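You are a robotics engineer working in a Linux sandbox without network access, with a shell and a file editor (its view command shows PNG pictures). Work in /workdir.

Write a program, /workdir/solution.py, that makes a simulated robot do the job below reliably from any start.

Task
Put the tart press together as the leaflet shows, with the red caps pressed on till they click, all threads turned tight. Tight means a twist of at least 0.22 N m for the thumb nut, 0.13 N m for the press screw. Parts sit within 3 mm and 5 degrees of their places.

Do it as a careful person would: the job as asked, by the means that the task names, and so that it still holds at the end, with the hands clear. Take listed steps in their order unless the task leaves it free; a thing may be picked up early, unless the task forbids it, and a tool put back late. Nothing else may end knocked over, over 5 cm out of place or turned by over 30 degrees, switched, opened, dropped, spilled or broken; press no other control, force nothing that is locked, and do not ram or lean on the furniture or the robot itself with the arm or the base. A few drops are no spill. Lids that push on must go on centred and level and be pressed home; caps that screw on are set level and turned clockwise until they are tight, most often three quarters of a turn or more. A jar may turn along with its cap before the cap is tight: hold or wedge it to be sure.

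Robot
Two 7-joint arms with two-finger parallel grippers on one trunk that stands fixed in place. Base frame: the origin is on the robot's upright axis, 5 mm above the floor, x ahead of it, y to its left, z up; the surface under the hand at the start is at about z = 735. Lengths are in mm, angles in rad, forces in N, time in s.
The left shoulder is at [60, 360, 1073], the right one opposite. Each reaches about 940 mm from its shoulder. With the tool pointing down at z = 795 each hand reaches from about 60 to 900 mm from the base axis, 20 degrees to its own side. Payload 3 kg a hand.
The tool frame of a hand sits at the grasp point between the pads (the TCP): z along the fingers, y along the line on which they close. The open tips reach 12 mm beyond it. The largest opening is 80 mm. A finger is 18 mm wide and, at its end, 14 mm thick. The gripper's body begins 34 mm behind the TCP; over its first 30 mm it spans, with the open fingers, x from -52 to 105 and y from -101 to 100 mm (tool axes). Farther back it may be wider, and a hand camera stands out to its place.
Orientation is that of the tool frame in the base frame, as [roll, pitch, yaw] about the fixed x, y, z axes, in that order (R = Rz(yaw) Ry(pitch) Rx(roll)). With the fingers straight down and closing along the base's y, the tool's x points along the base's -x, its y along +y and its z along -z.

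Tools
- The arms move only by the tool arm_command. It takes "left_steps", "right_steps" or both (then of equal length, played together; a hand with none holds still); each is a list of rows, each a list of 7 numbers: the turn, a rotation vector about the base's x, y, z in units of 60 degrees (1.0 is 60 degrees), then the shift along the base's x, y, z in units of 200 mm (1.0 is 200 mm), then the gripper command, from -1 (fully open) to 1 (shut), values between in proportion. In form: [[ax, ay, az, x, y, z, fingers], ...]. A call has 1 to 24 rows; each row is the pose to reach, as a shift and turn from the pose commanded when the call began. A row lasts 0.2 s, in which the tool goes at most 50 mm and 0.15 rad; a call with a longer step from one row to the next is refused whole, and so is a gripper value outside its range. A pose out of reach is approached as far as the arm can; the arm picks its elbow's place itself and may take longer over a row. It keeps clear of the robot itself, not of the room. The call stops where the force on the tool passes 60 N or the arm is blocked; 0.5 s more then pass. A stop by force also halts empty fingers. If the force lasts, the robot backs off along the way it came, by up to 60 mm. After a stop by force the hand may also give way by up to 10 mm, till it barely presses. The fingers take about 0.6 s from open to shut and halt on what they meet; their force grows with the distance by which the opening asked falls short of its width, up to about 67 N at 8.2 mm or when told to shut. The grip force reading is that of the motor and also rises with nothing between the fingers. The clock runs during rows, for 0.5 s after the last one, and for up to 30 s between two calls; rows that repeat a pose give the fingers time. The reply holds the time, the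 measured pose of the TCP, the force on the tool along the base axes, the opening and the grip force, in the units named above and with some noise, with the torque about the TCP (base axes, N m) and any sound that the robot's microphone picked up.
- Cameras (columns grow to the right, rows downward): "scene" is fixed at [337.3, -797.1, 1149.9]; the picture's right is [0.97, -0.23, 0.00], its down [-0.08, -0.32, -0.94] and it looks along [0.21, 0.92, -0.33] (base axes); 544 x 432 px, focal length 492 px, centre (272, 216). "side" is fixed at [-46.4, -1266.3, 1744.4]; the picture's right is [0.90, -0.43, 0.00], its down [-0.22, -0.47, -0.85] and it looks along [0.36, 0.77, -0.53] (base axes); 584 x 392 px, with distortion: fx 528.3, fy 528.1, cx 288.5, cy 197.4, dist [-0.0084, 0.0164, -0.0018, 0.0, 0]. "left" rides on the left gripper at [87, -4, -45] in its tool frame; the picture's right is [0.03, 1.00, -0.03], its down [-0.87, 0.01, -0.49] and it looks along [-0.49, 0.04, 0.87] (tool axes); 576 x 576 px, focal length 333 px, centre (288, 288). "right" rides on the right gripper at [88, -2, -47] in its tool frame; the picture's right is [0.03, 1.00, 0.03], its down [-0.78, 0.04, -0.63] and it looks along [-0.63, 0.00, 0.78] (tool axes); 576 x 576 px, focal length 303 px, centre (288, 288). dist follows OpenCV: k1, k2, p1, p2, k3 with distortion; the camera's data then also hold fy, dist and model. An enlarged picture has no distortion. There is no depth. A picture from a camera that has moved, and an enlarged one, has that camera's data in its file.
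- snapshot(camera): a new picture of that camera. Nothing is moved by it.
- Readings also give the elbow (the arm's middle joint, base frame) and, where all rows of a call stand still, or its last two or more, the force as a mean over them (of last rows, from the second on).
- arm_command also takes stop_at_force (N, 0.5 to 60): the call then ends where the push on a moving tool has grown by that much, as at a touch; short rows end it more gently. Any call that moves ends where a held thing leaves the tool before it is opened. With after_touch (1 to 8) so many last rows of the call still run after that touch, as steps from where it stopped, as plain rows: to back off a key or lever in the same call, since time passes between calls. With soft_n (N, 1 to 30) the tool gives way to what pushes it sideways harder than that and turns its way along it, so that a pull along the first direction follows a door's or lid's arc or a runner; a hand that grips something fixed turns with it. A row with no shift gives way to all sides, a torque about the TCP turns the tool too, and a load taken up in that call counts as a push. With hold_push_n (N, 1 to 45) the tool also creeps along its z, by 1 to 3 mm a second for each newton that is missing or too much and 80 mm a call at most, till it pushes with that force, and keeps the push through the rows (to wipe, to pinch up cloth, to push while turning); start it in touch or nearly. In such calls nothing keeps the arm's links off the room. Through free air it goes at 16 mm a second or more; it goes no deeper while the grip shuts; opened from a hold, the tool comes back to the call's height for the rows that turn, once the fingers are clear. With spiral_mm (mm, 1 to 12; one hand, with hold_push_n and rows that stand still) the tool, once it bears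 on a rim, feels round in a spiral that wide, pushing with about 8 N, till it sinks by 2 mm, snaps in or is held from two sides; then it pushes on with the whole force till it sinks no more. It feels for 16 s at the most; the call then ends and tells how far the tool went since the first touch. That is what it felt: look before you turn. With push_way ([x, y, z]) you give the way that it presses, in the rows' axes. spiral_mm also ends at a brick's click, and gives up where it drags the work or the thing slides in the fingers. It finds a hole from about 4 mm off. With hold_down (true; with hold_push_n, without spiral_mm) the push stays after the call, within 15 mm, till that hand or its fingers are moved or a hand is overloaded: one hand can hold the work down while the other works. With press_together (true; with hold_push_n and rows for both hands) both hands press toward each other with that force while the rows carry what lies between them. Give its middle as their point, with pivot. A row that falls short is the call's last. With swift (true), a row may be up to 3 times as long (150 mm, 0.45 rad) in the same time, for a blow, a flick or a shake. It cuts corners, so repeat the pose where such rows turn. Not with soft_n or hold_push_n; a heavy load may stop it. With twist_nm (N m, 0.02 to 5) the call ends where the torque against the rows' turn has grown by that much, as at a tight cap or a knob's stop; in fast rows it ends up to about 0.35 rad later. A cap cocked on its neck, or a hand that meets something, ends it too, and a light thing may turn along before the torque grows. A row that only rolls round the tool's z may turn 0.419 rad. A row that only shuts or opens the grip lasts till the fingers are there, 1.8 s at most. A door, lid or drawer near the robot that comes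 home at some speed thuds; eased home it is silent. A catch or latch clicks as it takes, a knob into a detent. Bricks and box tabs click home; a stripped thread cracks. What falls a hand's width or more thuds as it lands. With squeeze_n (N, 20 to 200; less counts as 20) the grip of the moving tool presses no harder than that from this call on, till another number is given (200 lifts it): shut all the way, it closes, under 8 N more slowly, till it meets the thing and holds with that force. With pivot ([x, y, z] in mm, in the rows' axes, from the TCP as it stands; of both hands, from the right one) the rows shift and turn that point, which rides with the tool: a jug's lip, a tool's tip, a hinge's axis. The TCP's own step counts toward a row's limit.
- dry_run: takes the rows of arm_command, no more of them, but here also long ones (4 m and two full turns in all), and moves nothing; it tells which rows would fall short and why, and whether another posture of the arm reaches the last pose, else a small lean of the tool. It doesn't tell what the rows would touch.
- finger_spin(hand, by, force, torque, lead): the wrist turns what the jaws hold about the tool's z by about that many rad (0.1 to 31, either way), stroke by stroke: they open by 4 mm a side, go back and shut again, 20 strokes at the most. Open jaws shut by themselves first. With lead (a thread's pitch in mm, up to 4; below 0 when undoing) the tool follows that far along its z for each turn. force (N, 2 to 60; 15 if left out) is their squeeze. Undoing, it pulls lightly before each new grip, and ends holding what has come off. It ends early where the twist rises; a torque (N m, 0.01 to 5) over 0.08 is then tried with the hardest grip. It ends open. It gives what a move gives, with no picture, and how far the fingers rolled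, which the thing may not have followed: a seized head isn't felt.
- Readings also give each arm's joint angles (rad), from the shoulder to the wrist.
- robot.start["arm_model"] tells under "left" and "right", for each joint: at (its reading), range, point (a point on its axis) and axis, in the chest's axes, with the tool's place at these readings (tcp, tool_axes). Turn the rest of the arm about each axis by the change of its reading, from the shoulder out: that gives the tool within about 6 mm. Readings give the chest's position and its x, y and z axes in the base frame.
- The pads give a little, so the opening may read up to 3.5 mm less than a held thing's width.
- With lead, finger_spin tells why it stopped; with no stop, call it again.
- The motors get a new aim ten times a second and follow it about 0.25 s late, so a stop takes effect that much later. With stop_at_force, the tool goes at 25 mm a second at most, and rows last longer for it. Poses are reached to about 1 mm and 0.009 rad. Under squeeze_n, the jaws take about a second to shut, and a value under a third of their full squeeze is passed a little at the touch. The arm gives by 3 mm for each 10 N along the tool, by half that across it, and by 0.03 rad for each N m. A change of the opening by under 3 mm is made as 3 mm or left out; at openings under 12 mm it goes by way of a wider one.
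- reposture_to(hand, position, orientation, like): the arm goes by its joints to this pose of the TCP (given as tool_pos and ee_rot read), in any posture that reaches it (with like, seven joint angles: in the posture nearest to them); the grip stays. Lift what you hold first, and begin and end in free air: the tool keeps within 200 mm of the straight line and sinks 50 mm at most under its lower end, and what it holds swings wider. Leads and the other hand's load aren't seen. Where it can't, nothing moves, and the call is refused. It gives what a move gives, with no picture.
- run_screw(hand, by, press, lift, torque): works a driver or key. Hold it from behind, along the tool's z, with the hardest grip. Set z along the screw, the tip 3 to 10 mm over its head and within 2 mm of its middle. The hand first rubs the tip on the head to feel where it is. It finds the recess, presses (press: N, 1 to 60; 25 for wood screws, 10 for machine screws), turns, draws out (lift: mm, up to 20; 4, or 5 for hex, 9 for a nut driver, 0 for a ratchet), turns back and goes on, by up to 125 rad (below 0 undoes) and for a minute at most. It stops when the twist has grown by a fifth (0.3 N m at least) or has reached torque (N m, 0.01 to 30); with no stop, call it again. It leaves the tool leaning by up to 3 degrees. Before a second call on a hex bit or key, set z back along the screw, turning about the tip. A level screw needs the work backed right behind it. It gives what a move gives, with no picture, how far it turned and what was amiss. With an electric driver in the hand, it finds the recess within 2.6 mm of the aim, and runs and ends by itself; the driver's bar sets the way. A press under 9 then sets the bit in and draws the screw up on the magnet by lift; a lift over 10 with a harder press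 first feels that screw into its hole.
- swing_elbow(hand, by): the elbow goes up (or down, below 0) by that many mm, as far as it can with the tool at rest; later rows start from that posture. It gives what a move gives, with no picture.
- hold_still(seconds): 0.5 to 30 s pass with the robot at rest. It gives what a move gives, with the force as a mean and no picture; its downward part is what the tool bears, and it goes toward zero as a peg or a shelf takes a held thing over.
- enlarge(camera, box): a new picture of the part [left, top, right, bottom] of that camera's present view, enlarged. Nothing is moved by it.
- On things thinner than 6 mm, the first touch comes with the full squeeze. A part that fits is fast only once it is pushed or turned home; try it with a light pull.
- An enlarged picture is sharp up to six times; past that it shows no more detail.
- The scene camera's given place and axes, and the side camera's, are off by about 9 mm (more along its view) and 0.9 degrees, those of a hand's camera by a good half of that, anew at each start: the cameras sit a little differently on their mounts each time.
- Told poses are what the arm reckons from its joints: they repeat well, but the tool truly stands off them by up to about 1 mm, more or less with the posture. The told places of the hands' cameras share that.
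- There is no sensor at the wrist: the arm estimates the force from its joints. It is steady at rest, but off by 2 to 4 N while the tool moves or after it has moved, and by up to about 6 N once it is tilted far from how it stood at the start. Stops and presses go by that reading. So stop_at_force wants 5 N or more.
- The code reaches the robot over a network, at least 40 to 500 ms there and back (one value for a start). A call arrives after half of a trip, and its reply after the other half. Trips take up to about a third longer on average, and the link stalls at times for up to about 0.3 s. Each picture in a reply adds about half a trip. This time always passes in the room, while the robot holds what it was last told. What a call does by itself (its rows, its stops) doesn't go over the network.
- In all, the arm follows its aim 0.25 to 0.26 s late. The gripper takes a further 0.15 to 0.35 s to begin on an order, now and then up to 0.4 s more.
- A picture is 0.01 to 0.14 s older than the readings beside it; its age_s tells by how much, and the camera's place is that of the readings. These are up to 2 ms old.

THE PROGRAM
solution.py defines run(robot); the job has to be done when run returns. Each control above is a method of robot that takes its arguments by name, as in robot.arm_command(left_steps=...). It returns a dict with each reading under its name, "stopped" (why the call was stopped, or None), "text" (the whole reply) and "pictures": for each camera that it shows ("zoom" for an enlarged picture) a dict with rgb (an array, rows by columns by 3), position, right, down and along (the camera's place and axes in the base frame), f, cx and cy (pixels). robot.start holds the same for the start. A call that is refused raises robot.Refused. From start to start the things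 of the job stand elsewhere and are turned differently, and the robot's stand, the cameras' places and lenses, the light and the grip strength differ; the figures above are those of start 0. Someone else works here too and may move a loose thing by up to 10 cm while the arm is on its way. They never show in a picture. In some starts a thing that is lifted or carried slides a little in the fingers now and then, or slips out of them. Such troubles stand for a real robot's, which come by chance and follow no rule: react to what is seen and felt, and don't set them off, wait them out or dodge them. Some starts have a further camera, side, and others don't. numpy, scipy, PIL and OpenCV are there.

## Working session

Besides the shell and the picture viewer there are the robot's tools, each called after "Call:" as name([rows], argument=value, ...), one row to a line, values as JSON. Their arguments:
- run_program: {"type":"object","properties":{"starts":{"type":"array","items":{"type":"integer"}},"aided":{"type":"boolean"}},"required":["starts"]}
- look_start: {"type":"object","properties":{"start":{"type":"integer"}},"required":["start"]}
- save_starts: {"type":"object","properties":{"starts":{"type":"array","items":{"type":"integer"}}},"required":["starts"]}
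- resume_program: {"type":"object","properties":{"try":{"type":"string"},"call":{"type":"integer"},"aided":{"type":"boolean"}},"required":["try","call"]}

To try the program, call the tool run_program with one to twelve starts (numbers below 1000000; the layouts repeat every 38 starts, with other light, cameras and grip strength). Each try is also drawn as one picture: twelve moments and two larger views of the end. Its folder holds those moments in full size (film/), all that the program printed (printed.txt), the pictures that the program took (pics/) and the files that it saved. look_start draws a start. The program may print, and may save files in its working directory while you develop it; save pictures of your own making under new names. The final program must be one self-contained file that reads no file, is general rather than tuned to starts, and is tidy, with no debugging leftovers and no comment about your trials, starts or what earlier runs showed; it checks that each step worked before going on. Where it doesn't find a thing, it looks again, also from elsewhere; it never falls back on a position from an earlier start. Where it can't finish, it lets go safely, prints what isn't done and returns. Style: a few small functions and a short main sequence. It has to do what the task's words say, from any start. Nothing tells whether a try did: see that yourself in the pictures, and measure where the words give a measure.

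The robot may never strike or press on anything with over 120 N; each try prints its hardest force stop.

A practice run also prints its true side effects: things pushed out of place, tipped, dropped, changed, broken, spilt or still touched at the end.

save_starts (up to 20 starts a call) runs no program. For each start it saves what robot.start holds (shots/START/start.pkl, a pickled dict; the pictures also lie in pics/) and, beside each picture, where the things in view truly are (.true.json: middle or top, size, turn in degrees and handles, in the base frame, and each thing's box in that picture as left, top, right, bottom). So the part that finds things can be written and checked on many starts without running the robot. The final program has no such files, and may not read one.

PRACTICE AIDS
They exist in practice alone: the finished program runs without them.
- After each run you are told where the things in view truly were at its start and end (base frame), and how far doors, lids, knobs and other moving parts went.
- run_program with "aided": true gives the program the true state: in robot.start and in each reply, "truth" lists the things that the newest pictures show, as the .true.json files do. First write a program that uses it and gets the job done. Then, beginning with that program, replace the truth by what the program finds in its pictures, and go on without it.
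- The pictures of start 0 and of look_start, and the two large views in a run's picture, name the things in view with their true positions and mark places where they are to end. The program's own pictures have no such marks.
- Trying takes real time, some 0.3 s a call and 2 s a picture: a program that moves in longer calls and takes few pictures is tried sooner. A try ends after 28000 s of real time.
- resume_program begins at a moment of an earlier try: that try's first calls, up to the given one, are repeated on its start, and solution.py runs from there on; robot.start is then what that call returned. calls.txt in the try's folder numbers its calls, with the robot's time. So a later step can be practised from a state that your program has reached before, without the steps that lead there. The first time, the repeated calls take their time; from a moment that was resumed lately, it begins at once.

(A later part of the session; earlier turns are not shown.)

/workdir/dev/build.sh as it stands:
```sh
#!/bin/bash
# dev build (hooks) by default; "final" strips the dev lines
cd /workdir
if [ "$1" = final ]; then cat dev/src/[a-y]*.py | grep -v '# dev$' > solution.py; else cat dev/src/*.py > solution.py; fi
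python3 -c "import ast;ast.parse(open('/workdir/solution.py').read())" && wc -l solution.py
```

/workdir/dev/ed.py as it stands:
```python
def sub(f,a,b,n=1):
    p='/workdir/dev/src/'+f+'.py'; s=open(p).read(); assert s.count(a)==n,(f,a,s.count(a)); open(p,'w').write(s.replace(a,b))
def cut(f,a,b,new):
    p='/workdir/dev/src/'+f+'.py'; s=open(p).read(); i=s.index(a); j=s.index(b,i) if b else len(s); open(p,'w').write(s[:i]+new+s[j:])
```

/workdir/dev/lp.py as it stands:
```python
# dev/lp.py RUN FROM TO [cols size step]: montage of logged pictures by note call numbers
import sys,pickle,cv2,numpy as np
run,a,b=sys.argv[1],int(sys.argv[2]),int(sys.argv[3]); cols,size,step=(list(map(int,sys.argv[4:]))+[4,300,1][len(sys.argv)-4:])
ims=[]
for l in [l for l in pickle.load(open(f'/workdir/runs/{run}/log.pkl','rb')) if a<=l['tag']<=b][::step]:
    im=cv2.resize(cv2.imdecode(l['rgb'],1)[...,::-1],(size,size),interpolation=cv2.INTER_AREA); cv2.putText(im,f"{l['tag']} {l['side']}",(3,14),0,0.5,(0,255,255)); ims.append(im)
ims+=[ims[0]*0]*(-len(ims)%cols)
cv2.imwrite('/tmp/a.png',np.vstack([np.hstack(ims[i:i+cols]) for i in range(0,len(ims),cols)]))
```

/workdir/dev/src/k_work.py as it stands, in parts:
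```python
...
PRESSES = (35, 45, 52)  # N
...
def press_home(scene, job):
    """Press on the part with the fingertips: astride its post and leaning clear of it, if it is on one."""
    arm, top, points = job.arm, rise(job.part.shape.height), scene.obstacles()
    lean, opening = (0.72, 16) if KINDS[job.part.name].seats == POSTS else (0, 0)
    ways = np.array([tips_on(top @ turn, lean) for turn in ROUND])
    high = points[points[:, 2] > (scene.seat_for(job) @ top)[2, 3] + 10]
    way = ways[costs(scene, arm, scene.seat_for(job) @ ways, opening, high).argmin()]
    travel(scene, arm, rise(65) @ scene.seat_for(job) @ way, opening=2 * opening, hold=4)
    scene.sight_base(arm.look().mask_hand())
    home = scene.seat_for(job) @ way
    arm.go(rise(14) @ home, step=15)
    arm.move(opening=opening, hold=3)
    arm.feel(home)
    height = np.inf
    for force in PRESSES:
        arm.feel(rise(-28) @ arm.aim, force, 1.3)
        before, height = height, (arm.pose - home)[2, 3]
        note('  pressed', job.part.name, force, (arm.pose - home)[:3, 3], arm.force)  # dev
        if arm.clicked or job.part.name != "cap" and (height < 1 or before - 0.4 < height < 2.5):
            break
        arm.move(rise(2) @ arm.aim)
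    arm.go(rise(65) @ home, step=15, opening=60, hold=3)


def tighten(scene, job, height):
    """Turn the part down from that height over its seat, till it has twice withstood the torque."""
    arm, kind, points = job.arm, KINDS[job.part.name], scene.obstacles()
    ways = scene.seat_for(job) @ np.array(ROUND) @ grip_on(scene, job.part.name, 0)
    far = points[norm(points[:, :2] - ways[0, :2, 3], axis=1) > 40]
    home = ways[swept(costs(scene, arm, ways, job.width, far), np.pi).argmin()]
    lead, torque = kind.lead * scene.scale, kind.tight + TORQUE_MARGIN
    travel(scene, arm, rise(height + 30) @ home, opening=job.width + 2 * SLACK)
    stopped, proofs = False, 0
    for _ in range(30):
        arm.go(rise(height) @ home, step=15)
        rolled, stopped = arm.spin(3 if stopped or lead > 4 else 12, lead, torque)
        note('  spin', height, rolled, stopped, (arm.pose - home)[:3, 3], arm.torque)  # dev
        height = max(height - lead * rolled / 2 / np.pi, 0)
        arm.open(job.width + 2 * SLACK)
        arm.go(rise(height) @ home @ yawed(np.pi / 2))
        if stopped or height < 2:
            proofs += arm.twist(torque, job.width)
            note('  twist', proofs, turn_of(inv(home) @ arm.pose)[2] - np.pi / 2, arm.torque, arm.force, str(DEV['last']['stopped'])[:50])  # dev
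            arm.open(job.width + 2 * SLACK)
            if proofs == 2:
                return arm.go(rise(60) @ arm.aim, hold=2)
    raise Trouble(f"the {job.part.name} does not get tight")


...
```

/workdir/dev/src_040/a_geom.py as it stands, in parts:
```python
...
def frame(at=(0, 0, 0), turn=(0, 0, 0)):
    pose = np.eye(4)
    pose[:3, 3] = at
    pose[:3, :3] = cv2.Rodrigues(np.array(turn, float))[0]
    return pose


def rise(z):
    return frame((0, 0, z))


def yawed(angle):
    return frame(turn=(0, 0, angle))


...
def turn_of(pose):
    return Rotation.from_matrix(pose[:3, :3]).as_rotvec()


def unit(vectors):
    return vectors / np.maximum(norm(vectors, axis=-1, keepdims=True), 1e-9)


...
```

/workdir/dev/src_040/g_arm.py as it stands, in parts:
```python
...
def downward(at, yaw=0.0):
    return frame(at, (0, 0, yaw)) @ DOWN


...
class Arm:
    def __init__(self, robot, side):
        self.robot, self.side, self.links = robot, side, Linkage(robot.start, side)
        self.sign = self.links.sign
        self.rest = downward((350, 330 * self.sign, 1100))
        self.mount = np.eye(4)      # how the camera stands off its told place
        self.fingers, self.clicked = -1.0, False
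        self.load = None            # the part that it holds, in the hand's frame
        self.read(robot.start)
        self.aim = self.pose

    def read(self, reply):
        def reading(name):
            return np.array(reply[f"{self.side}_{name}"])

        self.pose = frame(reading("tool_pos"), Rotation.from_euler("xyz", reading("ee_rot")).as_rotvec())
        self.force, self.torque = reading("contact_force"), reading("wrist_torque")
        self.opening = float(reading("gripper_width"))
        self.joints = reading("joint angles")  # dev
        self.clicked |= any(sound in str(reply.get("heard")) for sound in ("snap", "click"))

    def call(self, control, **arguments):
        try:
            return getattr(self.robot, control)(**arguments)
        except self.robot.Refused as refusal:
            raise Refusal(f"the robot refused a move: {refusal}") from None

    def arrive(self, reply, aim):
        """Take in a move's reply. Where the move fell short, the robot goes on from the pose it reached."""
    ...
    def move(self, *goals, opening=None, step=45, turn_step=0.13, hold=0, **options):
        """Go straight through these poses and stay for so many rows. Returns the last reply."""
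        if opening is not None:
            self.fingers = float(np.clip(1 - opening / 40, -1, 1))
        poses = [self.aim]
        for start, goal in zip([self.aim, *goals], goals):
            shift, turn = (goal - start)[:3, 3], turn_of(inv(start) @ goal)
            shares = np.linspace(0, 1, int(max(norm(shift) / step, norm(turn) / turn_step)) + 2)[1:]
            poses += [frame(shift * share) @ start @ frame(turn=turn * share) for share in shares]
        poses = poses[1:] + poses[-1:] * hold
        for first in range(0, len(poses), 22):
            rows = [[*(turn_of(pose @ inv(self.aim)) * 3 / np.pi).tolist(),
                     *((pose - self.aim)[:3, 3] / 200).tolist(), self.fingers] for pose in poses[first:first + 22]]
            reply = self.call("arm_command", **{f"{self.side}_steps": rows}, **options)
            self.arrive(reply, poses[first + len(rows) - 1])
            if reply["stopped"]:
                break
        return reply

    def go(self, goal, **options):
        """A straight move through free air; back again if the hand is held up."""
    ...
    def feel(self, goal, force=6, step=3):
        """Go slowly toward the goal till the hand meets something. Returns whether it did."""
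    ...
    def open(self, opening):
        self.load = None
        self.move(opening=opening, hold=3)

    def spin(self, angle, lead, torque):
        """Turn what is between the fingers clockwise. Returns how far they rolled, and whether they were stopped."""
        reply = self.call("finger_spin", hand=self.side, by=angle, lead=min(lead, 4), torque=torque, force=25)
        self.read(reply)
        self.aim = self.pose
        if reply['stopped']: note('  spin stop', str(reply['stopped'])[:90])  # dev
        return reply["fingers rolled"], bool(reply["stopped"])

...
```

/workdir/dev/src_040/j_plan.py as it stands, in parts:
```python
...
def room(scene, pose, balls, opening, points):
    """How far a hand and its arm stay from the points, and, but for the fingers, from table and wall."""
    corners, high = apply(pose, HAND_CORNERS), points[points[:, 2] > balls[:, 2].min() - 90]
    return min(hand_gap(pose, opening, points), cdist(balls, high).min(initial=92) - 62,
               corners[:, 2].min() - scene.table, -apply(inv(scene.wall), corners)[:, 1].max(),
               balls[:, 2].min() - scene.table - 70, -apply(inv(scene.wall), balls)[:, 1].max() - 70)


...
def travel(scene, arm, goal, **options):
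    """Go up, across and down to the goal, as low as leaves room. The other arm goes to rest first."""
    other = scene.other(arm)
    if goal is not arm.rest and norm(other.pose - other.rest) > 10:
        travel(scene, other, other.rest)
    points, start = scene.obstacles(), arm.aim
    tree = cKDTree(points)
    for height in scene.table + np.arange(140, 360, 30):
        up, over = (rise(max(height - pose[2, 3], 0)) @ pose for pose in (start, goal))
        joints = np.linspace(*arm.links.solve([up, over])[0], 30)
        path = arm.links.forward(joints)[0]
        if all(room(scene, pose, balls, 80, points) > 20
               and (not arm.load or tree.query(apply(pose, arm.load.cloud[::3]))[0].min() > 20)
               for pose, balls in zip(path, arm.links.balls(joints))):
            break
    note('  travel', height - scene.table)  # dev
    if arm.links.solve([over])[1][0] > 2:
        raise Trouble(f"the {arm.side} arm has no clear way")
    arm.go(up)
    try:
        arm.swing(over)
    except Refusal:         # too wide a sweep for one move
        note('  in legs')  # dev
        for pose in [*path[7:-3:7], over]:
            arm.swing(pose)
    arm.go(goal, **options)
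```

```bash
cd /workdir; grep -h "pressed cap" runs/03[5-9]_start*/notes.txt runs/040*/notes.txt | awk '{printf "%s:%s,%s,%s  ", $4,$5,$6,$7} END {print ""}'; dev/r.sh 040_start21 561 579; dev/r.sh 040_start21 628 650;  dev/r.sh 040_start21 702 722; cat dev/src/z_dev.py
```

```text
35:[1.40,-0.14,0.63]  35:[0.72,1.28,-0.58]  35:[1.23,0.94,0.89]  35:[1.23,0.53,0.65]  35:[0.93,0.59,1.25]  35:[1.31,0.45,1.43]  35:[1.48,0.94,0.26]  35:[1.00,-1.22,1.05]  35:[1.54,0.51,0.72]  35:[1.03,-0.90,0.89]  35:[1.61,0.45,0.61]  35:[1.16,-0.53,0.80]  35:[1.81,0.53,0.53]  35:[0.85,-0.31,0.71]  35:[1.00,0.73,1.67]  45:[1.60,0.73,0.57]  35:[0.89,0.59,2.17]  35:[1.14,-0.97,1.04]  35:[1.35,-0.78,0.14]  35:[1.13,-1.39,0.12]  35:[1.32,-0.24,0.54]  35:[3.24,-1.74,0.22]  35:[1.17,1.05,1.48]  35:[3.13,1.23,1.07]  35:[1.58,-0.07,0.92]  35:[0.87,0.46,1.03]  35:[1.24,-0.80,1.84]  35:[1.42,-0.64,0.85]  35:[0.15,-0.63,1.15]  35:[0.96,1.02,2.53]  45:[1.56,1.12,1.53]  35:[0.98,0.55,1.94]  35:[1.79,0.41,1.81]  45:[1.89,0.31,2.01]  52:[0.79,0.61,0.31]  35:[0.73,0.78,1.28]  35:[1.33,-1.44,2.09]  45:[3.63,-2.84,2.09]  52:[5.13,-2.64,1.89]  35:[4.07,-1.92,1.80]  45:[4.47,-2.02,1.80]  52:[4.67,-1.62,1.80]  35:[1.79,-1.07,1.82]  35:[0.76,-1.34,2.44]  45:[0.96,-0.94,1.14]  
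561   base [-0.14 -0.37 -0.03] -1.46 0.79
561   seated cap [-0.11 0.00 1.60] [-2.49 -1.69] 0.74
565   base [0.06 -0.11 -0.54] 0.08 0.76
569   pressed cap 35 [1.33 -1.44 2.09] [-0.50 0.00 4.60]
571   pressed cap 45 [3.63 -2.84 2.09] [-0.60 2.30 5.80]
572    move left [-0.42 -4.02 1.80] [12.59 -2.02 -3.38] [-0.10 0.30 1.80]
573   pressed cap 52 [5.13 -2.64 1.89] [-0.90 -0.10 6.90]
579   base [0.05 0.24 0.50] 0.17 0.79
579   seated cap [-0.12 0.04 1.21] [-4.04 -3.42] 0.69
579   TROUBLE the cap is not home
628 loose 6 ((blo 634 -413 0.57) (scr 614 -287 1.66) (nut 460 226 1.30) (cap 377 -210 1.30) (nut 542 -48 1.33) (pad 772 -398 1.35)
635   base [-0.01 -0.16 0.11] 0.40 0.79
635   seated cap [-0.11 -0.03 1.33] [-5.92 -4.07] 0.72
639   base [0.03 -0.20 -0.52] -0.48 0.76
643   pressed cap 35 [4.07 -1.92 1.80] [0.30 0.10 4.60]
645   pressed cap 45 [4.47 -2.02 1.80] [-0.30 0.90 3.90]
647   pressed cap 52 [4.67 -1.62 1.80] [-0.70 1.80 5.40]
650    move left [-0.63 -3.28 2.06] [12.59 -3.01 -2.28] [0.20 -0.20 -1.30]
702 loose 6 ((blo 634 -412 0.56) (scr 614 -287 1.66) (nut 460 226 1.30) (cap 377 -210 1.30) (nut 542 -48 1.33) (pad 772 -398 1.35)
709   base [-0.15 -0.08 0.14] 0.14 0.79
709   seated cap [-0.04 -0.16 1.82] [-9.25 -5.77] 0.71
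713   base [-0.06 -0.20 -0.40] -2.02 0.78
717    * arm_command {'heard': 'snap'}
717   pressed cap 35 [1.79 -1.07 1.82] [0.60 0.70 4.80]
722   base [0.22 0.07 0.42] 1.47 0.79
722   seated cap [0.06 -0.26 3.19] [-9.53 -2.89] 0.69
722 move cap right 5.54 [377.10 -210.06 742.26] [-0.97 -0.00 0.23] [461.63 0.00 757.78] [-0.97 -0.00 0.23]


# ---- dev hooks
import pickle, os, time, traceback, io
np.set_printoptions(precision=2, suppress=True, linewidth=220)
DEV = dict(calls=0, time=0, shown=0, t0=time.time(), log=[])
def _fmt(x):
    if isinstance(x, (float, np.floating)): return f'{x:.2f}'
    if isinstance(x, (list, tuple)): return '(' + ' '.join(map(_fmt, x)) + ')'
    if isinstance(x, np.ndarray) and x.ndim == 1: return '[' + ' '.join(map(_fmt, x)) + ']'
    return str(x)
def note(*a):
    with open('notes.txt', 'a') as f: f.write(f"{DEV['calls']} " + ' '.join(map(_fmt, a)) + '\n')
def heard(reply):
    return {k: v for k, v in reply.items() if k not in DEV['keys'] and 'mean force' not in k and 'stops so far' not in k and 'as much as was asked' not in str(v)}
def show(view, *things):
    im = np.clip(np.exp(view.image) - 20, 0, 255).astype('u1')
    for t in things:
        for u in view.outline(t.shape, t.pose)[1]: cv2.circle(im, tuple((u * 16).round().astype(int)), 10, (255, 0, 255), -1, cv2.LINE_AA, 4)
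    DEV['shown'] += 1
    cv2.imwrite(f"o{DEV['calls']:03d}_{DEV['shown']:03d}.jpg", im[..., ::-1])
class _P(pickle.Pickler):
    def persistent_id(self, o):
        if isinstance(o, _Spy): return 'robot'
        if isinstance(o, np.ndarray) and o.shape == (576, 576, 3): return 'image'
        if isinstance(o, type) and globals().get(o.__name__) is o and o.__module__ == Arm.__module__: return o.__name__
class _U(pickle.Unpickler):
    def persistent_load(self, n): return DEV.get(n) if n in ('robot', 'image') else globals()[n]
def keep(state, name=''):
    note('== keep', name, 'sim', DEV['time'], 'real', time.time() - DEV['t0'])
    with open(f"s{DEV['calls']:03d}.pkl", 'wb') as f: _P(f).dump(state)
def restore(path): return _U(open(path, 'rb')).load()
class _Spy:
    def __init__(s, robot): s.r = robot; s.start = robot.start; s.Refused = robot.Refused
    def __getattr__(s, n):
        def call(**k):
            DEV['calls'] += 1
            r = getattr(s.r, n)(**k)
            DEV['time'] = r.get('time_s', DEV['time']); DEV['truth'] = r.get('truth', DEV.get('truth'))
            if 'time_s' in r:
                DEV['last'] = r
                if heard(r): note('   *', n, heard(r))
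            return r
        return call
_look = Arm.look
def _logged_look(self):
    pic = self.robot.snapshot(camera=self.side)['pictures'][self.side]
    DEV['log'].append(dict(pic, rgb=cv2.imencode('.png', pic['rgb'])[1], tag=DEV['calls'], p=self.pose[:3, 3], R=self.pose[:3, :3], w=self.opening, side=self.side, mount=self.mount, truth=DEV.get('truth')))
    return View(pic, self)
Arm.look = _logged_look
_run, _Scene = run, Scene
def run(robot):
    DEV['robot'] = spy = _Spy(robot)
    DEV['keys'] = set(robot.start) | {'stopped', 'text', 'pictures', 'truth'} | {f"{s} joints allow a turn about the tool's z of" for s in ('left', 'right')}
    DEV['keys'] = {k for k in DEV['keys'] if 'sound' not in k and 'heard' not in k}
    if robot.start.get('time_s', 1) > 0:
        path = open('/workdir/dev/resume.txt').read().strip(); old = restore(path); DEV['calls'] = int(path.split('/s')[-1][:-4])
        def init(self, arms):
            self.__dict__.update(old.__dict__); arms[:] = old.arms
            DEV['log'] = L = pickle.load(open(os.path.dirname(path) + '/log.pkl', 'rb'))[:17]
            self.first_images = [View(dict(l, rgb=cv2.imdecode(l['rgb'], 1)), arms[0]).image for l in L[:7] + L[10:17]]
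        Scene.__init__ = init
    try:
        if os.path.exists('/workdir/dev/exp.py'): exec(open('/workdir/dev/exp.py').read(), globals())
        _run(spy)
    except Exception:
        note('\n'.join(l for l in traceback.format_exc().splitlines()[4:] if '^^' not in l and '~~' not in l)); print(traceback.format_exc()[-100:])
    note('== end sim', DEV['time'], 'real', time.time() - DEV['t0'])
    pickle.dump(DEV['log'], open('log.pkl', 'wb'))
```

```bash
cd /workdir; awk '{t=$2; d=t-p; p=t; if (index(" 569 571 573 643 645 647 717 788 790 ", " "$1" ")) printf "%s:%.1f ", $1, d} END {print ""}' runs/040_start21/calls.txt; for r in runs/040_start1[789] runs/040_start20 runs/039_start1[1356] runs/036*; do grep "pressed cap" $r/notes.txt | while read n a b f rest; do awk -v n=$n -v f=$f '{t=$2; d=t-p; p=t; if ($1==n) printf "%s:%.1f ", f, d}' $r/calls.txt; done; echo $r; done; ls runs/040_start21/ | grep -E "^o(565|579|639|713)"; python3 dev/lp.py 040_start21 560 580 3 400
```

```text
569:3.8 571:4.9 573:5.4 643:3.9 645:4.7 647:5.1 717:3.9 788:3.8 790:4.8 
35:4.1 35:3.8 runs/040_start17
35:3.8 35:3.8 runs/040_start18
35:3.6 45:4.7 35:3.9 runs/040_start19
35:4.2 45:5.0 52:5.2 35:4.3 runs/040_start20
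35:4.2 45:5.2 35:4.3 runs/039_start11
35:4.0 35:4.1 runs/039_start13
35:4.1 35:3.6 runs/039_start15
35:4.3 35:4.2 runs/039_start16
35:4.1 35:4.0 runs/036_start10
runs/036_start11
35:3.9 35:3.8 runs/036_start12
35:2.4 35:2.3 runs/036_start23
35:4.1 35:4.2 runs/036_start8
o579_058.jpg
```

View /tmp/a.png

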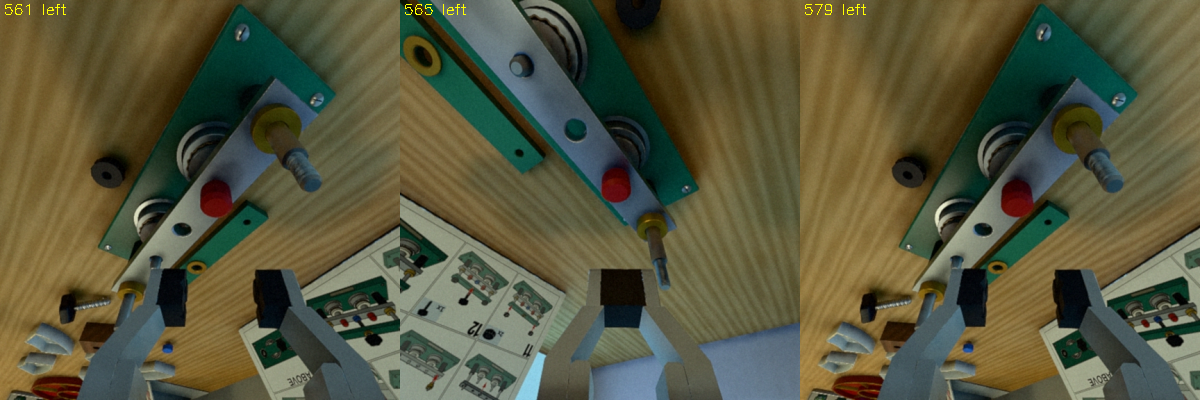

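```bash
cd /workdir; ls -d runs/01[89]* runs/02[0-9]_start0; grep -h -i "press\|push" runs/019_start0/notes.txt runs/020_start0/notes.txt | cut -c1-140 | head -40; grep -h "pressed" runs/02[7-9]_start*/notes.txt runs/03*/notes.txt runs/040*/notes.txt | awk '{f=$NF+0; if (f>12) print}' | cut -c1-100 | head -20
```

```text
runs/018_start0
runs/019_start0
runs/020_start0
runs/021_start0
runs/022_start0
runs/023_start0
runs/024_start0
runs/025_start0
runs/026_start0
362   press 3.31 [-0.61 0.25 -0.75]
369   push [0.64 -0.17 1.67] [-0.20 -0.90 3.20]
370   push [0.34 -0.17 1.57] [0.70 -1.20 6.30]
371   push [0.64 0.03 1.27] [-2.60 -1.40 10.50]
372   push [0.64 0.03 1.17] [-5.30 -2.80 16.40]
373   push [0.64 0.03 1.17] [-7.20 -3.70 21.40]
374   push [0.64 0.13 1.17] [-6.40 -4.20 25.40]
375   push [0.64 0.13 1.17] [-8.20 -5.10 30.20]
376   push [0.74 0.13 1.17] [-9.30 -5.50 32.80]
378   pressed [1.74 -0.07 1.47] [2.30 -2.90 4.60]
379   press 3.31 [-0.61 0.25 -0.75]
386   push [0.76 0.32 1.75] [-0.50 -2.90 3.70]
387   push [0.76 0.32 1.65] [-2.20 -4.00 8.10]
388   push [0.66 0.32 1.55] [-0.90 -4.80 11.70]
389   push [0.76 0.32 1.55] [-4.80 -6.20 15.70]
390   push [0.76 0.42 1.55] [-3.60 -6.70 19.60]
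391   push [0.76 0.32 1.55] [-3.00 -4.90 22.90]
392   push [0.76 0.42 1.45] [-6.40 -8.90 26.90]
393   push [0.76 0.42 1.45] [-5.70 -7.30 30.50]
395   pressed [0.96 -0.38 1.75] [1.20 -3.10 4.60]
396   press 0.97 [0.00 -0.00 -1.00]
404   pressed [1.78 0.35 1.21] [0.00 -1.40 6.30]
423   press 0.97 [0.00 -0.00 -1.00]
431   pressed [1.54 0.22 1.71] [-0.90 -0.90 3.60]
453   press 0.96 [0.00 -0.00 -1.00]
461   pressed [1.14 -0.82 2.40] [0.80 0.20 2.50]
436   pressed cap 35 [1.83 -0.37 0.30] [-17.70 13.50 55.40]
457   pressed bush 45 [0.77 0.24 0.57] [-10.80 -5.60 42.00]
462   pressed cap 52 [0.79 0.61 0.31] [-13.70 -11.00 46.10]
```

```bash
cd /workdir; f=runs/040_start19/notes.txt; n=$(grep -n "does not go in" $f | head -1 | cut -d: -f1); sed -n "$((n-36)),$((n+22))p" $f | grep -v "travel\|posture" | cut -c1-130
```

```text
424   base [-0.35 0.00 -0.63] -1.17 0.72
424   seated bush [0.05 -0.05 0.58] [-3.57 1.09] 0.83
424 == keep bush sim 682.80 real 601.22
424 mount bush left 4.46 [777.84 211.87 730.97] [-1.00 -0.00 0.00] [583.41 148.70 832.65] [-1.00 0.03 0.00]
428   loose bush [-0.11 0.13 -0.03] 0.88
431   held bush [-0.12 0.07 -0.01] [-0.01 9.05 0.00] 0.82 0.85 
432   gripped -1.45 [1.20 -0.50 2.90]
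437   held bush [-3.80 -0.05 3.69] [-0.10 -7.89 -0.00] 0.71 0.82 SLID
437   base [-0.01 0.41 -0.23] 0.45 0.71
440   down bush [0.00 0.00] [0.21 0.02 49.74] [0.50 0.30 1.20]
443   down bush [0.00 0.00] [1.81 0.22 46.94] [5.20 1.20 0.80]
448   held bush [0.41 -0.07 -0.01] [-0.08 -4.61 -0.00] 0.86 0.86 
448   base [-0.02 0.12 0.21] 0.35 0.71
453   down bush [0.00 0.00] [1.74 -0.06 29.72] [2.20 -2.50 1.90]
456   down bush [0.00 0.00] [1.64 0.14 29.82] [4.70 -0.80 0.60]
459   down bush [1.00 0.00] [1.54 -0.46 29.82] [-0.20 -0.10 1.20]
462   down bush [0.50 0.87] [1.54 0.34 29.82] [2.30 -1.10 0.30]
465   down bush [-0.50 0.87] [1.84 0.34 29.72] [6.50 -0.40 0.90]
468   down bush [-1.00 0.00] [1.54 0.04 29.82] [5.10 -0.80 -0.80]
471   down bush [-0.50 -0.87] [1.54 -0.56 29.62] [6.00 0.50 1.70]
474   down bush [0.50 -0.87] [1.64 -0.46 29.62] [1.60 0.80 -0.70]
477   down bush [2.00 0.00] [1.64 -0.36 29.52] [0.30 -0.60 0.50]
480   down bush [1.62 1.18] [1.64 0.54 29.52] [0.40 -1.00 1.70]
483   down bush [0.62 1.90] [1.54 0.44 29.62] [4.10 -2.70 0.00]
486   down bush [-0.62 1.90] [1.54 0.54 29.42] [5.10 -3.30 1.60]
489   down bush [-1.62 1.18] [1.54 0.34 29.72] [3.80 -1.80 0.30]
492   down bush [-2.00 0.00] [1.54 0.34 29.32] [1.30 -1.80 0.90]
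494    move left [-3.56 0.46 0.08] [1.00 -8.45 -0.63] [0.30 0.00 0.30]
495   down bush [-1.62 -1.18] [2.84 -0.26 26.82] [4.50 -1.90 -0.90]
498   down bush [-0.62 -1.90] [1.64 -0.66 29.32] [6.20 0.50 -1.50]
501   down bush [0.62 -1.90] [1.64 -0.76 29.12] [4.80 -1.00 1.10]
504   down bush [1.62 -1.18] [1.54 0.04 29.22] [0.60 0.30 1.00]
505   TROUBLE the bush does not go in
509   held bush [-0.04 -0.03 -0.50] [0.01 -10.00 0.00] 0.77 0.75 
511   set down [0.29 0.04 -2.25]
529 inspected bush 0.00 [775.29 212.00 12.55] 0.00 0.83 
577 loose 8 ((blo 681 -291 0.37) (bus 775 212 0.83) (scr 667 22 1.78) (cap 816 -172 1.09) (cap 606 -303 1.22) (nut 524 -218 1.26) 
577 == keep bush sim 864.60 real 735.19
577 mount bush left 4.69 [775.29 212.00 731.20] [-0.71 -0.71 0.00] [583.29 149.22 832.63] [-0.73 -0.69 -0.00]
584   loose bush [-0.17 -0.12 -0.04] 0.87
587   held bush [-0.26 0.10 -0.05] [0.02 5.39 -0.00] 0.75 0.72 
588   gripped -0.85 [0.20 0.10 2.00]
593   held bush [-0.26 0.07 -0.06] [0.03 1.29 -0.00] 0.77 0.81 
593   base [-0.17 0.10 -0.05] -1.97 0.74
596   down bush [0.00 0.00] [0.37 -0.17 0.30] [0.70 -0.40 1.30]
```

```bash
cd /workdir; python3 - <<'E'
exec(open('dev/ed.py').read())
sub('j_plan','room(scene, pose, balls, 80, points) > 20','room(scene, pose, balls, arm.opening, points) > 20')
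sub('g_arm','''        self.rest = downward((350, 330 * self.sign, 1100))
''','''        self.rest, self.shoulder = downward((350, 330 * self.sign, 1100)), (60, 360 * self.sign)
''')
sub('g_arm','''        self.opening = float(reading("gripper_width"))
''','''        self.opening, self.roll = float(reading("gripper_width")), -reading("joint angles")[-1]
''')
sub('g_arm','''        for first in range(0, len(poses), 22):
            rows = [[*(turn_of(pose @ inv(self.aim)) * 3 / np.pi).tolist(),
                     *((pose - self.aim)[:3, 3] / 200).tolist(), self.fingers] for pose in poses[first:first + 22]]
            reply = self.call("arm_command", **{f"{self.side}_steps": rows}, **options)
            self.arrive(reply, poses[first + len(rows) - 1])
            if reply["stopped"]:
                break
''','''        for first in range(0, len(poses), 22):
            leg = poses[first:first + 22]
            rows = [[*(turn_of(pose @ inv(self.aim)) * 3 / np.pi).tolist(),
                     *((pose - self.aim)[:3, 3] / 200).tolist(), self.fingers] for pose in leg]
            reply = self.call("arm_command", **{f"{self.side}_steps": rows}, **options)
            self.arrive(reply, leg[-1])
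            if self.aim is not leg[-1]:
                break
''')
sub('k_work','''    arm.feel(home)
    height = np.inf
    for force in PRESSES:
        arm.feel(rise(-28) @ arm.aim, force, 1.3)
''','''    height, inward = np.inf, unit(arm.shoulder - home[:2, 3])     # under load, the arm gives way outward
    for force in PRESSES:
        arm.feel(home)
        arm.feel(frame((*4 * inward, -28)) @ arm.aim, force, 1.3)
''')
sub('k_work','''        arm.move(rise(2) @ arm.aim)
    arm.go(rise(65)''','''        arm.move(rise(max(height + 4 - (arm.aim - home)[2, 3], 0)) @ arm.aim, step=15, hold=3)
        arm.aim = arm.pose
        arm.move(rise(height + 4) @ home, hold=2)
    arm.go(rise(65)''')
sub('k_work','''        rolled, stopped = arm.spin(3 if stopped or lead > 4 else 12, lead, torque)
''','''        roll = arm.roll
        rolled, stopped = arm.spin(3 if stopped or lead > 4 else 12, lead, torque)
''')
sub('k_work','''        arm.go(rise(height) @ home @ yawed(np.pi / 2))
''','''        arm.move(*(rise(height) @ home @ yawed(turn) for turn in np.linspace(arm.roll - roll, np.pi / 2, 3)))
''')
E
grep -n "def unit" -A3 dev/src/a_geom.py; sed -n '/^def press_home/,/^def is_home/p' dev/src/k_work.py | grep -v "# dev"
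```

```text
64:def unit(vectors):
65-    return vectors / np.maximum(norm(vectors, axis=-1, keepdims=True), 1e-9)
66-
67-
def press_home(scene, job):
    """Press on the part with the fingertips: astride its post and leaning clear of it, if it is on one."""
    arm, top, points = job.arm, rise(job.part.shape.height), scene.obstacles()
    lean, opening = (0.72, 16) if KINDS[job.part.name].seats == POSTS else (0, 0)
    ways = np.array([tips_on(top @ turn, lean) for turn in ROUND])
    high = points[points[:, 2] > (scene.seat_for(job) @ top)[2, 3] + 10]
    way = ways[costs(scene, arm, scene.seat_for(job) @ ways, opening, high).argmin()]
    travel(scene, arm, rise(65) @ scene.seat_for(job) @ way, opening=2 * opening, hold=4)
    scene.sight_base(arm.look().mask_hand())
    home = scene.seat_for(job) @ way
    arm.go(rise(14) @ home, step=15)
    arm.move(opening=opening, hold=3)
    height, inward = np.inf, unit(arm.shoulder - home[:2, 3])     # under load, the arm gives way outward
    for force in PRESSES:
        arm.feel(home)
        arm.feel(frame((*4 * inward, -28)) @ arm.aim, force, 1.3)
        before, height = height, (arm.pose - home)[2, 3]
        if arm.clicked or job.part.name != "cap" and (height < 1 or before - 0.4 < height < 2.5):
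            break
        arm.move(rise(max(height + 4 - (arm.aim - home)[2, 3], 0)) @ arm.aim, step=15, hold=3)
        arm.aim = arm.pose
        arm.move(rise(height + 4) @ home, hold=2)
    arm.go(rise(65) @ home, step=15, opening=60, hold=3)


def tighten(scene, job, height):
    """Turn the part down from that height over its seat, till it has twice withstood the torque."""
    arm, kind, points = job.arm, KINDS[job.part.name], scene.obstacles()
    ways = scene.seat_for(job) @ np.array(ROUND) @ grip_on(scene, job.part.name, 0)
    far = points[norm(points[:, :2] - ways[0, :2, 3], axis=1) > 40]
    home = ways[swept(costs(scene, arm, ways, job.width, far), np.pi).argmin()]
    lead, torque = kind.lead * scene.scale, kind.tight + TORQUE_MARGIN
    travel(scene, arm, rise(height + 30) @ home, opening=job.width + 2 * SLACK)
    stopped, proofs = False, 0
    for _ in range(30):
        arm.go(rise(height) @ home, step=15)
        roll = arm.roll
        rolled, stopped = arm.spin(3 if stopped or lead > 4 else 12, lead, torque)
        height = max(height - lead * rolled / 2 / np.pi, 0)
        arm.open(job.width + 2 * SLACK)
        arm.move(*(rise(height) @ home @ yawed(turn) for turn in np.linspace(arm.roll - roll, np.pi / 2, 3)))
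        if stopped or height < 2:
            proofs += arm.twist(torque, job.width)
            arm.open(job.width + 2 * SLACK)
            if proofs == 2:
                return arm.go(rise(60) @ arm.aim, hold=2)
    raise Trouble(f"the {job.part.name} does not get tight")


def is_home(part):
```

```bash
cd /workdir; python3 - <<'E'
exec(open('dev/ed.py').read())
sub('k_work','''        arm.move(rise(max(height + 4 - (arm.aim - home)[2, 3], 0)) @ arm.aim, step=15, hold=3)
        arm.aim = arm.pose
        arm.move(rise(height + 4) @ home, hold=2)
''','''        arm.move(rise(height + 4) @ home, step=15, hold=3)
        arm.aim = arm.pose          # a hard stop shifts the commanded pose
        arm.move(rise(height + 4) @ home, hold=2)
''')
sub('z_dev','''            self.__dict__.update(old.__dict__); arms[:] = old.arms
''','''            for new, o in zip(arms, old.arms): o.__dict__ = {**new.__dict__, **o.__dict__}
            self.__dict__.update(old.__dict__); arms[:] = old.arms
''')
E
dev/build.sh; python3 -c "import solution"; cp -r dev/src dev/src_041
```

```text
1815 solution.py
```

Call:
run_program(starts=[22,24,25,27,0], aided=true)

```text
start 22: the program ran to its end; ended at 3076 s after 1118 calls; force stops 0; side effects: none; picture: runs/041_start22/film.png
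truly, at the start (base frame, mm): press die middle [443.0, -42.0, 746.0], turned -167.0 degrees; fluted tart tin middle [591.0, 332.0, 746.0], turned -147.0 degrees; press plunger middle [795.0, -181.0, 765.0], turned -144.0 degrees; stop sleeve middle [701.0, 278.0, 758.0], turned 123.0 degrees; guide bush middle [497.0, -106.0, 747.0], turned -149.0 degrees; press die middle [794.0, -36.0, 746.0], turned 44.0 degrees; fluted tart tin middle [477.0, 130.0, 746.0], turned 44.0 degrees; press plunger middle [712.0, 406.0, 765.0], turned -166.0 degrees; stop sleeve middle [756.0, -389.0, 758.0], turned 18.0 degrees; guide bush middle [687.0, -276.0, 747.0], turned 45.0 degrees; ram bar middle [709.0, -60.0, 743.0], turned -77.0 degrees; thrust pad middle [613.0, 171.0, 746.0], turned -85.0 degrees; press bridge middle [794.0, 112.0, 745.0], turned -112.0 degrees; plunger cap middle [759.0, -263.0, 746.0], turned -144.0 degrees; thumb nut middle [824.0, -304.0, 745.0], turned 163.0 degrees; plunger cap middle [402.0, -170.0, 746.0], turned 47.0 degrees
truly, at the end (base frame, mm): press die middle [612.0, -49.0, 765.0], turned -110.0 degrees; fluted tart tin middle [613.0, -49.0, 770.0], turned -93.0 degrees; press plunger middle [616.0, 41.0, 792.0], turned -91.0 degrees; stop sleeve middle [618.0, 94.0, 777.0], turned 119.0 degrees; guide bush middle [611.0, -102.0, 809.0], turned -146.0 degrees; press die middle [615.0, 41.0, 765.0], turned 21.0 degrees; fluted tart tin middle [615.0, 41.0, 770.0], turned -78.0 degrees; press plunger middle [613.0, -50.0, 792.0], turned -108.0 degrees; stop sleeve middle [611.0, -103.0, 777.0], turned 38.0 degrees; guide bush middle [618.0, 94.0, 809.0], turned 88.0 degrees; ram bar middle [615.0, -4.0, 804.0], turned 88.0 degrees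; thrust pad middle [614.0, -4.0, 810.0], turned 63.0 degrees; press bridge middle [614.0, -3.0, 857.0], turned 88.0 degrees; plunger cap middle [616.0, 41.0, 818.0], turned 134.0 degrees; thumb nut middle [611.0, -102.0, 868.0], turned -91.0 degrees; plunger cap middle [613.0, -50.0, 818.0], turned 178.0 degrees
Looking again: the die is not between the fingers.
Looking again: the cap slipped out of the fingers.
The tart press is put together.

start 24: the program ran to its end; ended at 2460 s after 1144 calls; force stops 2, the hardest at 74 N; side effects: none; picture: runs/041_start24/film.png
truly, at the start (base frame, mm): press die middle [764.0, 253.0, 748.0], turned 170.0 degrees; fluted tart tin middle [630.0, 187.0, 748.0], turned -107.0 degrees; press plunger middle [531.0, -248.0, 767.0], turned -111.0 degrees; stop sleeve middle [677.0, -424.0, 761.0], turned 157.0 degrees; guide bush middle [511.0, -30.0, 749.0], turned 102.0 degrees; press die middle [773.0, 96.0, 748.0], turned -129.0 degrees; fluted tart tin middle [386.0, -291.0, 748.0], turned 24.0 degrees; press plunger middle [859.0, 308.0, 767.0], turned 164.0 degrees; stop sleeve middle [628.0, 287.0, 761.0], turned -157.0 degrees; guide bush middle [503.0, -156.0, 749.0], turned -123.0 degrees; ram bar middle [755.0, -143.0, 745.0], turned 93.0 degrees; thrust pad middle [663.0, -230.0, 748.0], turned -153.0 degrees; press bridge middle [685.0, -45.0, 747.0], turned -103.0 degrees; plunger cap middle [765.0, -338.0, 748.0], turned 165.0 degrees; thumb nut middle [532.0, 151.0, 747.0], turned -138.0 degrees; plunger cap middle [589.0, -155.0, 748.0], turned -59.0 degrees
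truly, at the end (base frame, mm): press die middle [584.0, -52.0, 767.0], turned -136.0 degrees; fluted tart tin middle [584.0, -52.0, 772.0], turned -98.0 degrees; press plunger middle [584.0, -51.0, 794.0], turned -57.0 degrees; stop sleeve middle [578.0, -105.0, 779.0], turned 158.0 degrees; guide bush middle [579.0, -105.0, 811.0], turned 111.0 degrees; press die middle [593.0, 39.0, 767.0], turned 165.0 degrees; fluted tart tin middle [594.0, 38.0, 772.0], turned -41.0 degrees; press plunger middle [594.0, 38.0, 794.0], turned 99.0 degrees; stop sleeve middle [600.0, 92.0, 779.0], turned -163.0 degrees; guide bush middle [600.0, 92.0, 811.0], turned -154.0 degrees; ram bar middle [589.0, -7.0, 806.0], turned -96.0 degrees; thrust pad middle [589.0, -7.0, 813.0], turned -104.0 degrees; press bridge middle [589.0, -7.0, 860.0], turned -96.0 degrees; plunger cap middle [584.0, -51.0, 821.0], turned -146.0 degrees; thumb nut middle [599.0, 92.0, 871.0], turned 20.0 degrees; plunger cap middle [594.0, 38.0, 821.0], turned -111.0 degrees
Looking again: the plunger is not where it was.
Looking again: the bridge is not where it was to be left.
Looking again: the screw does not go in.
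Stopped: the right hand did not get where it was sent. Not done: screw.

start 25: the program ran to its end; ended at 2093 s after 942 calls; force stops 0; side effects: none; picture: runs/041_start25/film.png
truly, at the start (base frame, mm): press die middle [811.0, -97.0, 753.0], turned -167.0 degrees; fluted tart tin middle [477.0, 236.0, 752.0], turned -124.0 degrees; press plunger middle [464.0, 447.0, 773.0], turned 86.0 degrees; stop sleeve middle [677.0, -358.0, 766.0], turned -167.0 degrees; guide bush middle [429.0, 50.0, 754.0], turned 166.0 degrees; press die middle [800.0, 344.0, 753.0], turned -116.0 degrees; fluted tart tin middle [402.0, -37.0, 752.0], turned 1.0 degrees; press plunger middle [648.0, 248.0, 773.0], turned -26.0 degrees; stop sleeve middle [917.0, -256.0, 766.0], turned 171.0 degrees; guide bush middle [454.0, -270.0, 754.0], turned 145.0 degrees; ram bar middle [715.0, 20.0, 749.0], turned 80.0 degrees; thrust pad middle [460.0, 114.0, 752.0], turned -123.0 degrees; press bridge middle [803.0, 76.0, 751.0], turned -81.0 degrees; plunger cap middle [512.0, 8.0, 752.0], turned 156.0 degrees; thumb nut middle [821.0, -236.0, 751.0], turned -87.0 degrees; plunger cap middle [656.0, -275.0, 752.0], turned -164.0 degrees
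truly, at the end (base frame, mm): press die middle [612.0, 13.0, 773.0], turned -138.0 degrees; fluted tart tin middle [612.0, 13.0, 778.0], turned -58.0 degrees; press plunger middle [612.0, 13.0, 801.0], turned 153.0 degrees; stop sleeve middle [619.0, -42.0, 785.0], turned 155.0 degrees; guide bush middle [595.0, 162.0, 819.0], turned 164.0 degrees; press die middle [601.0, 107.0, 773.0], turned -170.0 degrees; fluted tart tin middle [601.0, 107.0, 778.0], turned -53.0 degrees; press plunger middle [601.0, 107.0, 801.0], turned -109.0 degrees; stop sleeve middle [595.0, 163.0, 785.0], turned -96.0 degrees; guide bush middle [619.0, -42.0, 819.0], turned 102.0 degrees; ram bar middle [607.0, 60.0, 813.0], turned -83.0 degrees; thrust pad middle [606.0, 61.0, 820.0], turned -166.0 degrees; press bridge middle [607.0, 60.0, 869.0], turned -83.0 degrees; plunger cap middle [601.0, 107.0, 828.0], turned 103.0 degrees; thumb nut middle [595.0, 163.0, 881.0], turned 123.0 degrees; plunger cap middle [612.0, 13.0, 828.0], turned -108.0 degrees
Looking again: the sleeve is not between the fingers.
The tart press is put together.

start 27: the program ran to its end; ended at 1839 s after 1101 calls; force stops 0; side effects: none; picture: runs/041_start27/film.png
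truly, at the start (base frame, mm): press die middle [755.0, 462.0, 742.0], turned 51.0 degrees; fluted tart tin middle [848.0, -236.0, 741.0], turned 21.0 degrees; press plunger middle [609.0, -92.0, 761.0], turned -165.0 degrees; stop sleeve middle [658.0, -334.0, 754.0], turned -172.0 degrees; guide bush middle [433.0, 126.0, 743.0], turned 177.0 degrees; press die middle [578.0, 301.0, 742.0], turned -79.0 degrees; fluted tart tin middle [366.0, 38.0, 741.0], turned 112.0 degrees; press plunger middle [750.0, 359.0, 761.0], turned -83.0 degrees; stop sleeve middle [467.0, 167.0, 754.0], turned -162.0 degrees; guide bush middle [785.0, -211.0, 743.0], turned 42.0 degrees; ram bar middle [708.0, 138.0, 739.0], turned -98.0 degrees; thrust pad middle [477.0, 258.0, 741.0], turned -45.0 degrees; press bridge middle [779.0, -6.0, 741.0], turned 100.0 degrees; plunger cap middle [432.0, -90.0, 741.0], turned 46.0 degrees; thumb nut middle [715.0, -140.0, 741.0], turned 166.0 degrees; plunger cap middle [650.0, 510.0, 741.0], turned 116.0 degrees
truly, at the end (base frame, mm): press die middle [597.0, 129.0, 761.0], turned -29.0 degrees; fluted tart tin middle [597.0, 128.0, 766.0], turned -89.0 degrees; press plunger middle [597.0, 128.0, 788.0], turned -175.0 degrees; stop sleeve middle [610.0, -15.0, 773.0], turned 173.0 degrees; guide bush middle [592.0, 182.0, 805.0], turned 177.0 degrees; press die middle [605.0, 38.0, 761.0], turned 6.0 degrees; fluted tart tin middle [605.0, 38.0, 766.0], turned 176.0 degrees; press plunger middle [605.0, 38.0, 788.0], turned -17.0 degrees; stop sleeve middle [592.0, 182.0, 773.0], turned 179.0 degrees; guide bush middle [609.0, -15.0, 805.0], turned 43.0 degrees; ram bar middle [601.0, 84.0, 800.0], turned 95.0 degrees; thrust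 pad middle [477.0, 258.0, 741.0], turned -45.0 degrees; press bridge middle [779.0, -6.0, 741.0], turned 100.0 degrees; plunger cap middle [544.0, 27.0, 743.0], turned -138.0 degrees; thumb nut middle [715.0, -140.0, 741.0], turned 166.0 degrees; plunger cap middle [597.0, 128.0, 814.0], turned 22.0 degrees
Looking again: the cap is not between the fingers.
Looking again: the cap slipped out of the fingers.
Looking again: the cap is out of the hands' reach.
Looking again: the cap is out of the hands' reach.
Looking again: the cap is out of the hands' reach.
Looking again: the cap is out of the hands' reach.
Looking again: the cap is out of the hands' reach.
Looking again: the cap is out of the hands' reach.
Looking again: the cap is out of the hands' reach.
Looking again: the cap is out of the hands' reach.
Looking again: the cap is out of the hands' reach.
Looking again: the cap is out of the hands' reach.
Stopped: the cap is out of the hands' reach. Not done: cap, pad, bridge, nut, screw.

start 0: the program ran to its end; ended at 2286 s after 889 calls; force stops 0; side effects: none; picture: runs/041_start0/film.png
truly, at the start (base frame, mm): press die middle [605.0, 419.0, 744.0], turned -105.0 degrees; fluted tart tin middle [374.0, -148.0, 743.0], turned -85.0 degrees; press plunger middle [523.0, 28.0, 762.0], turned -65.0 degrees; stop sleeve middle [620.0, -232.0, 756.0], turned -159.0 degrees; guide bush middle [441.0, -84.0, 744.0], turned 46.0 degrees; press die middle [780.0, -194.0, 744.0], turned -137.0 degrees; fluted tart tin middle [481.0, 70.0, 743.0], turned -95.0 degrees; press plunger middle [466.0, 390.0, 762.0], turned -29.0 degrees; stop sleeve middle [751.0, 198.0, 756.0], turned -109.0 degrees; guide bush middle [568.0, -328.0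, 744.0], turned -138.0 degrees; ram bar middle [668.0, 79.0, 740.0], turned -79.0 degrees; thrust pad middle [456.0, 153.0, 743.0], turned 27.0 degrees; press bridge middle [741.0, 17.0, 742.0], turned -86.0 degrees; plunger cap middle [729.0, -179.0, 743.0], turned -91.0 degrees; thumb nut middle [809.0, -46.0, 742.0], turned 1.0 degrees; plunger cap middle [748.0, -146.0, 743.0], turned -89.0 degrees
truly, at the end (base frame, mm): press die middle [590.0, 69.0, 762.0], turned -163.0 degrees; fluted tart tin middle [593.0, -20.0, 767.0], turned -30.0 degrees; press plunger middle [590.0, 70.0, 789.0], turned -123.0 degrees; stop sleeve middle [593.0, -74.0, 774.0], turned -157.0 degrees; guide bush middle [588.0, 122.0, 806.0], turned 47.0 degrees; press die middle [593.0, -20.0, 762.0], turned -76.0 degrees; fluted tart tin middle [590.0, 70.0, 767.0], turned -148.0 degrees; press plunger middle [593.0, -20.0, 789.0], turned 33.0 degrees; stop sleeve middle [588.0, 123.0, 774.0], turned -97.0 degrees; guide bush middle [594.0, -73.0, 806.0], turned -135.0 degrees; ram bar middle [591.0, 25.0, 801.0], turned 92.0 degrees; thrust pad middle [591.0, 25.0, 807.0], turned -26.0 degrees; press bridge middle [591.0, 25.0, 854.0], turned -88.0 degrees; plunger cap middle [593.0, -20.0, 815.0], turned -74.0 degrees; thumb nut middle [588.0, 123.0, 865.0], turned -31.0 degrees; plunger cap middle [590.0, 70.0, 815.0], turned 178.0 degrees
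The tart press is put together.
```

```bash
cd /workdir; f=runs/041_start24/notes.txt; n=$(grep -n "keep screw" $f | head -1 | cut -d: -f1); tail -n +$n $f | grep -v "travel\|posture" | cut -c1-170 | head -70
```

```text
963 == keep screw sim 2162.50 real 1905.19
963 mount screw right 5.90 [515.11 -420.74 743.41] [-0.74 -0.15 0.66] [592.55 -7.44 889.13] [0.82 -0.24 -0.52]
970   loose screw [-0.57 -1.02 -0.00] 0.51
973   held screw [0.14 -0.05 -0.06] [0.23 4.16 -0.15] 0.44 0.47 
974   gripped -0.50 [2.10 0.70 0.60]
979   held screw [0.49 -0.08 -0.09] [0.22 5.20 -0.14] 0.53 0.62 
979   base [-0.66 0.47 -0.35] 2.40 0.64
983   down screw [0.00 0.00] [0.46 -0.74 43.54] [1.70 0.40 0.80]
986   down screw [0.00 0.00] [0.26 -0.04 45.44] [1.90 0.30 -0.50]
991   held screw [0.94 0.19 0.07] [-0.48 10.93 0.31] 0.61 0.66 
991   base [-0.10 0.12 -0.00] 0.83 0.66
995   down screw [0.00 0.00] [0.54 -0.92 43.32] [1.40 0.40 -0.30]
998   down screw [0.00 0.00] [0.44 0.38 44.22] [1.10 1.30 0.40]
1001   down screw [1.00 0.00] [1.94 0.18 45.22] [0.70 1.30 0.80]
1004   down screw [0.50 0.87] [1.74 1.28 45.72] [2.10 1.30 -0.50]
1007   down screw [-0.50 0.87] [-0.36 1.78 45.82] [1.60 0.80 -0.10]
1010   down screw [-1.00 0.00] [-1.66 -0.42 45.62] [1.60 1.30 0.60]
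1013   down screw [-0.50 -0.87] [-0.56 -1.12 45.32] [0.70 1.00 -0.10]
1016   down screw [0.50 -0.87] [1.24 -0.82 45.32] [1.50 1.70 0.40]
1019   down screw [2.00 0.00] [3.94 -0.02 46.82] [1.70 1.20 -0.10]
1022   down screw [1.62 1.18] [2.94 2.28 45.62] [1.00 1.30 -1.30]
1025   down screw [0.62 1.90] [1.54 3.48 45.42] [2.20 0.80 -0.70]
1028   down screw [-0.62 1.90] [-1.86 -0.22 43.82] [0.30 -0.20 -1.60]
1031   down screw [-1.62 1.18] [-1.86 -0.32 43.82] [5.50 2.50 -5.50]
1034   down screw [-2.00 0.00] [-1.86 -0.32 43.82] [1.80 1.30 -2.90]
1037   down screw [-1.62 -1.18] [-1.86 -0.42 43.92] [1.10 3.60 -2.60]
1040   down screw [-0.62 -1.90] [-1.86 -0.32 43.92] [1.00 1.50 -1.60]
1043   down screw [0.62 -1.90] [-1.76 -0.32 43.92] [-2.10 1.00 -2.10]
1046   down screw [1.62 -1.18] [-1.76 -0.32 43.92] [-0.50 0.40 -1.90]
1047   TROUBLE the screw does not go in
1048    * arm_command {'stopped in row 1 (right hand)': 'the force on the tool passed its limit at 74 N (the readings are from after the stop); the commanded pose is now 
1048    move right [13.82 -0.76 31.39] [-22.83 1.54 11.50] [6.80 3.90 -7.00]
1116 inspected screw 0.89 [590.67 51.87 37.20] 23.26 0.44 
1135 inspected screw 0.89 [574.47 -94.65 133.80] 41.26 0.17 
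1138    * arm_command {'stopped in row 2 (right hand)': 'the force on the tool passed its limit at 60 N (the readings are from after the stop); the commanded pose is now 
1138    move right [-0.36 0.11 -8.86] [-1.59 5.00 -1.59] [0.50 0.30 2.60]
1144 == end sim 2460.00 real 2168.94
```

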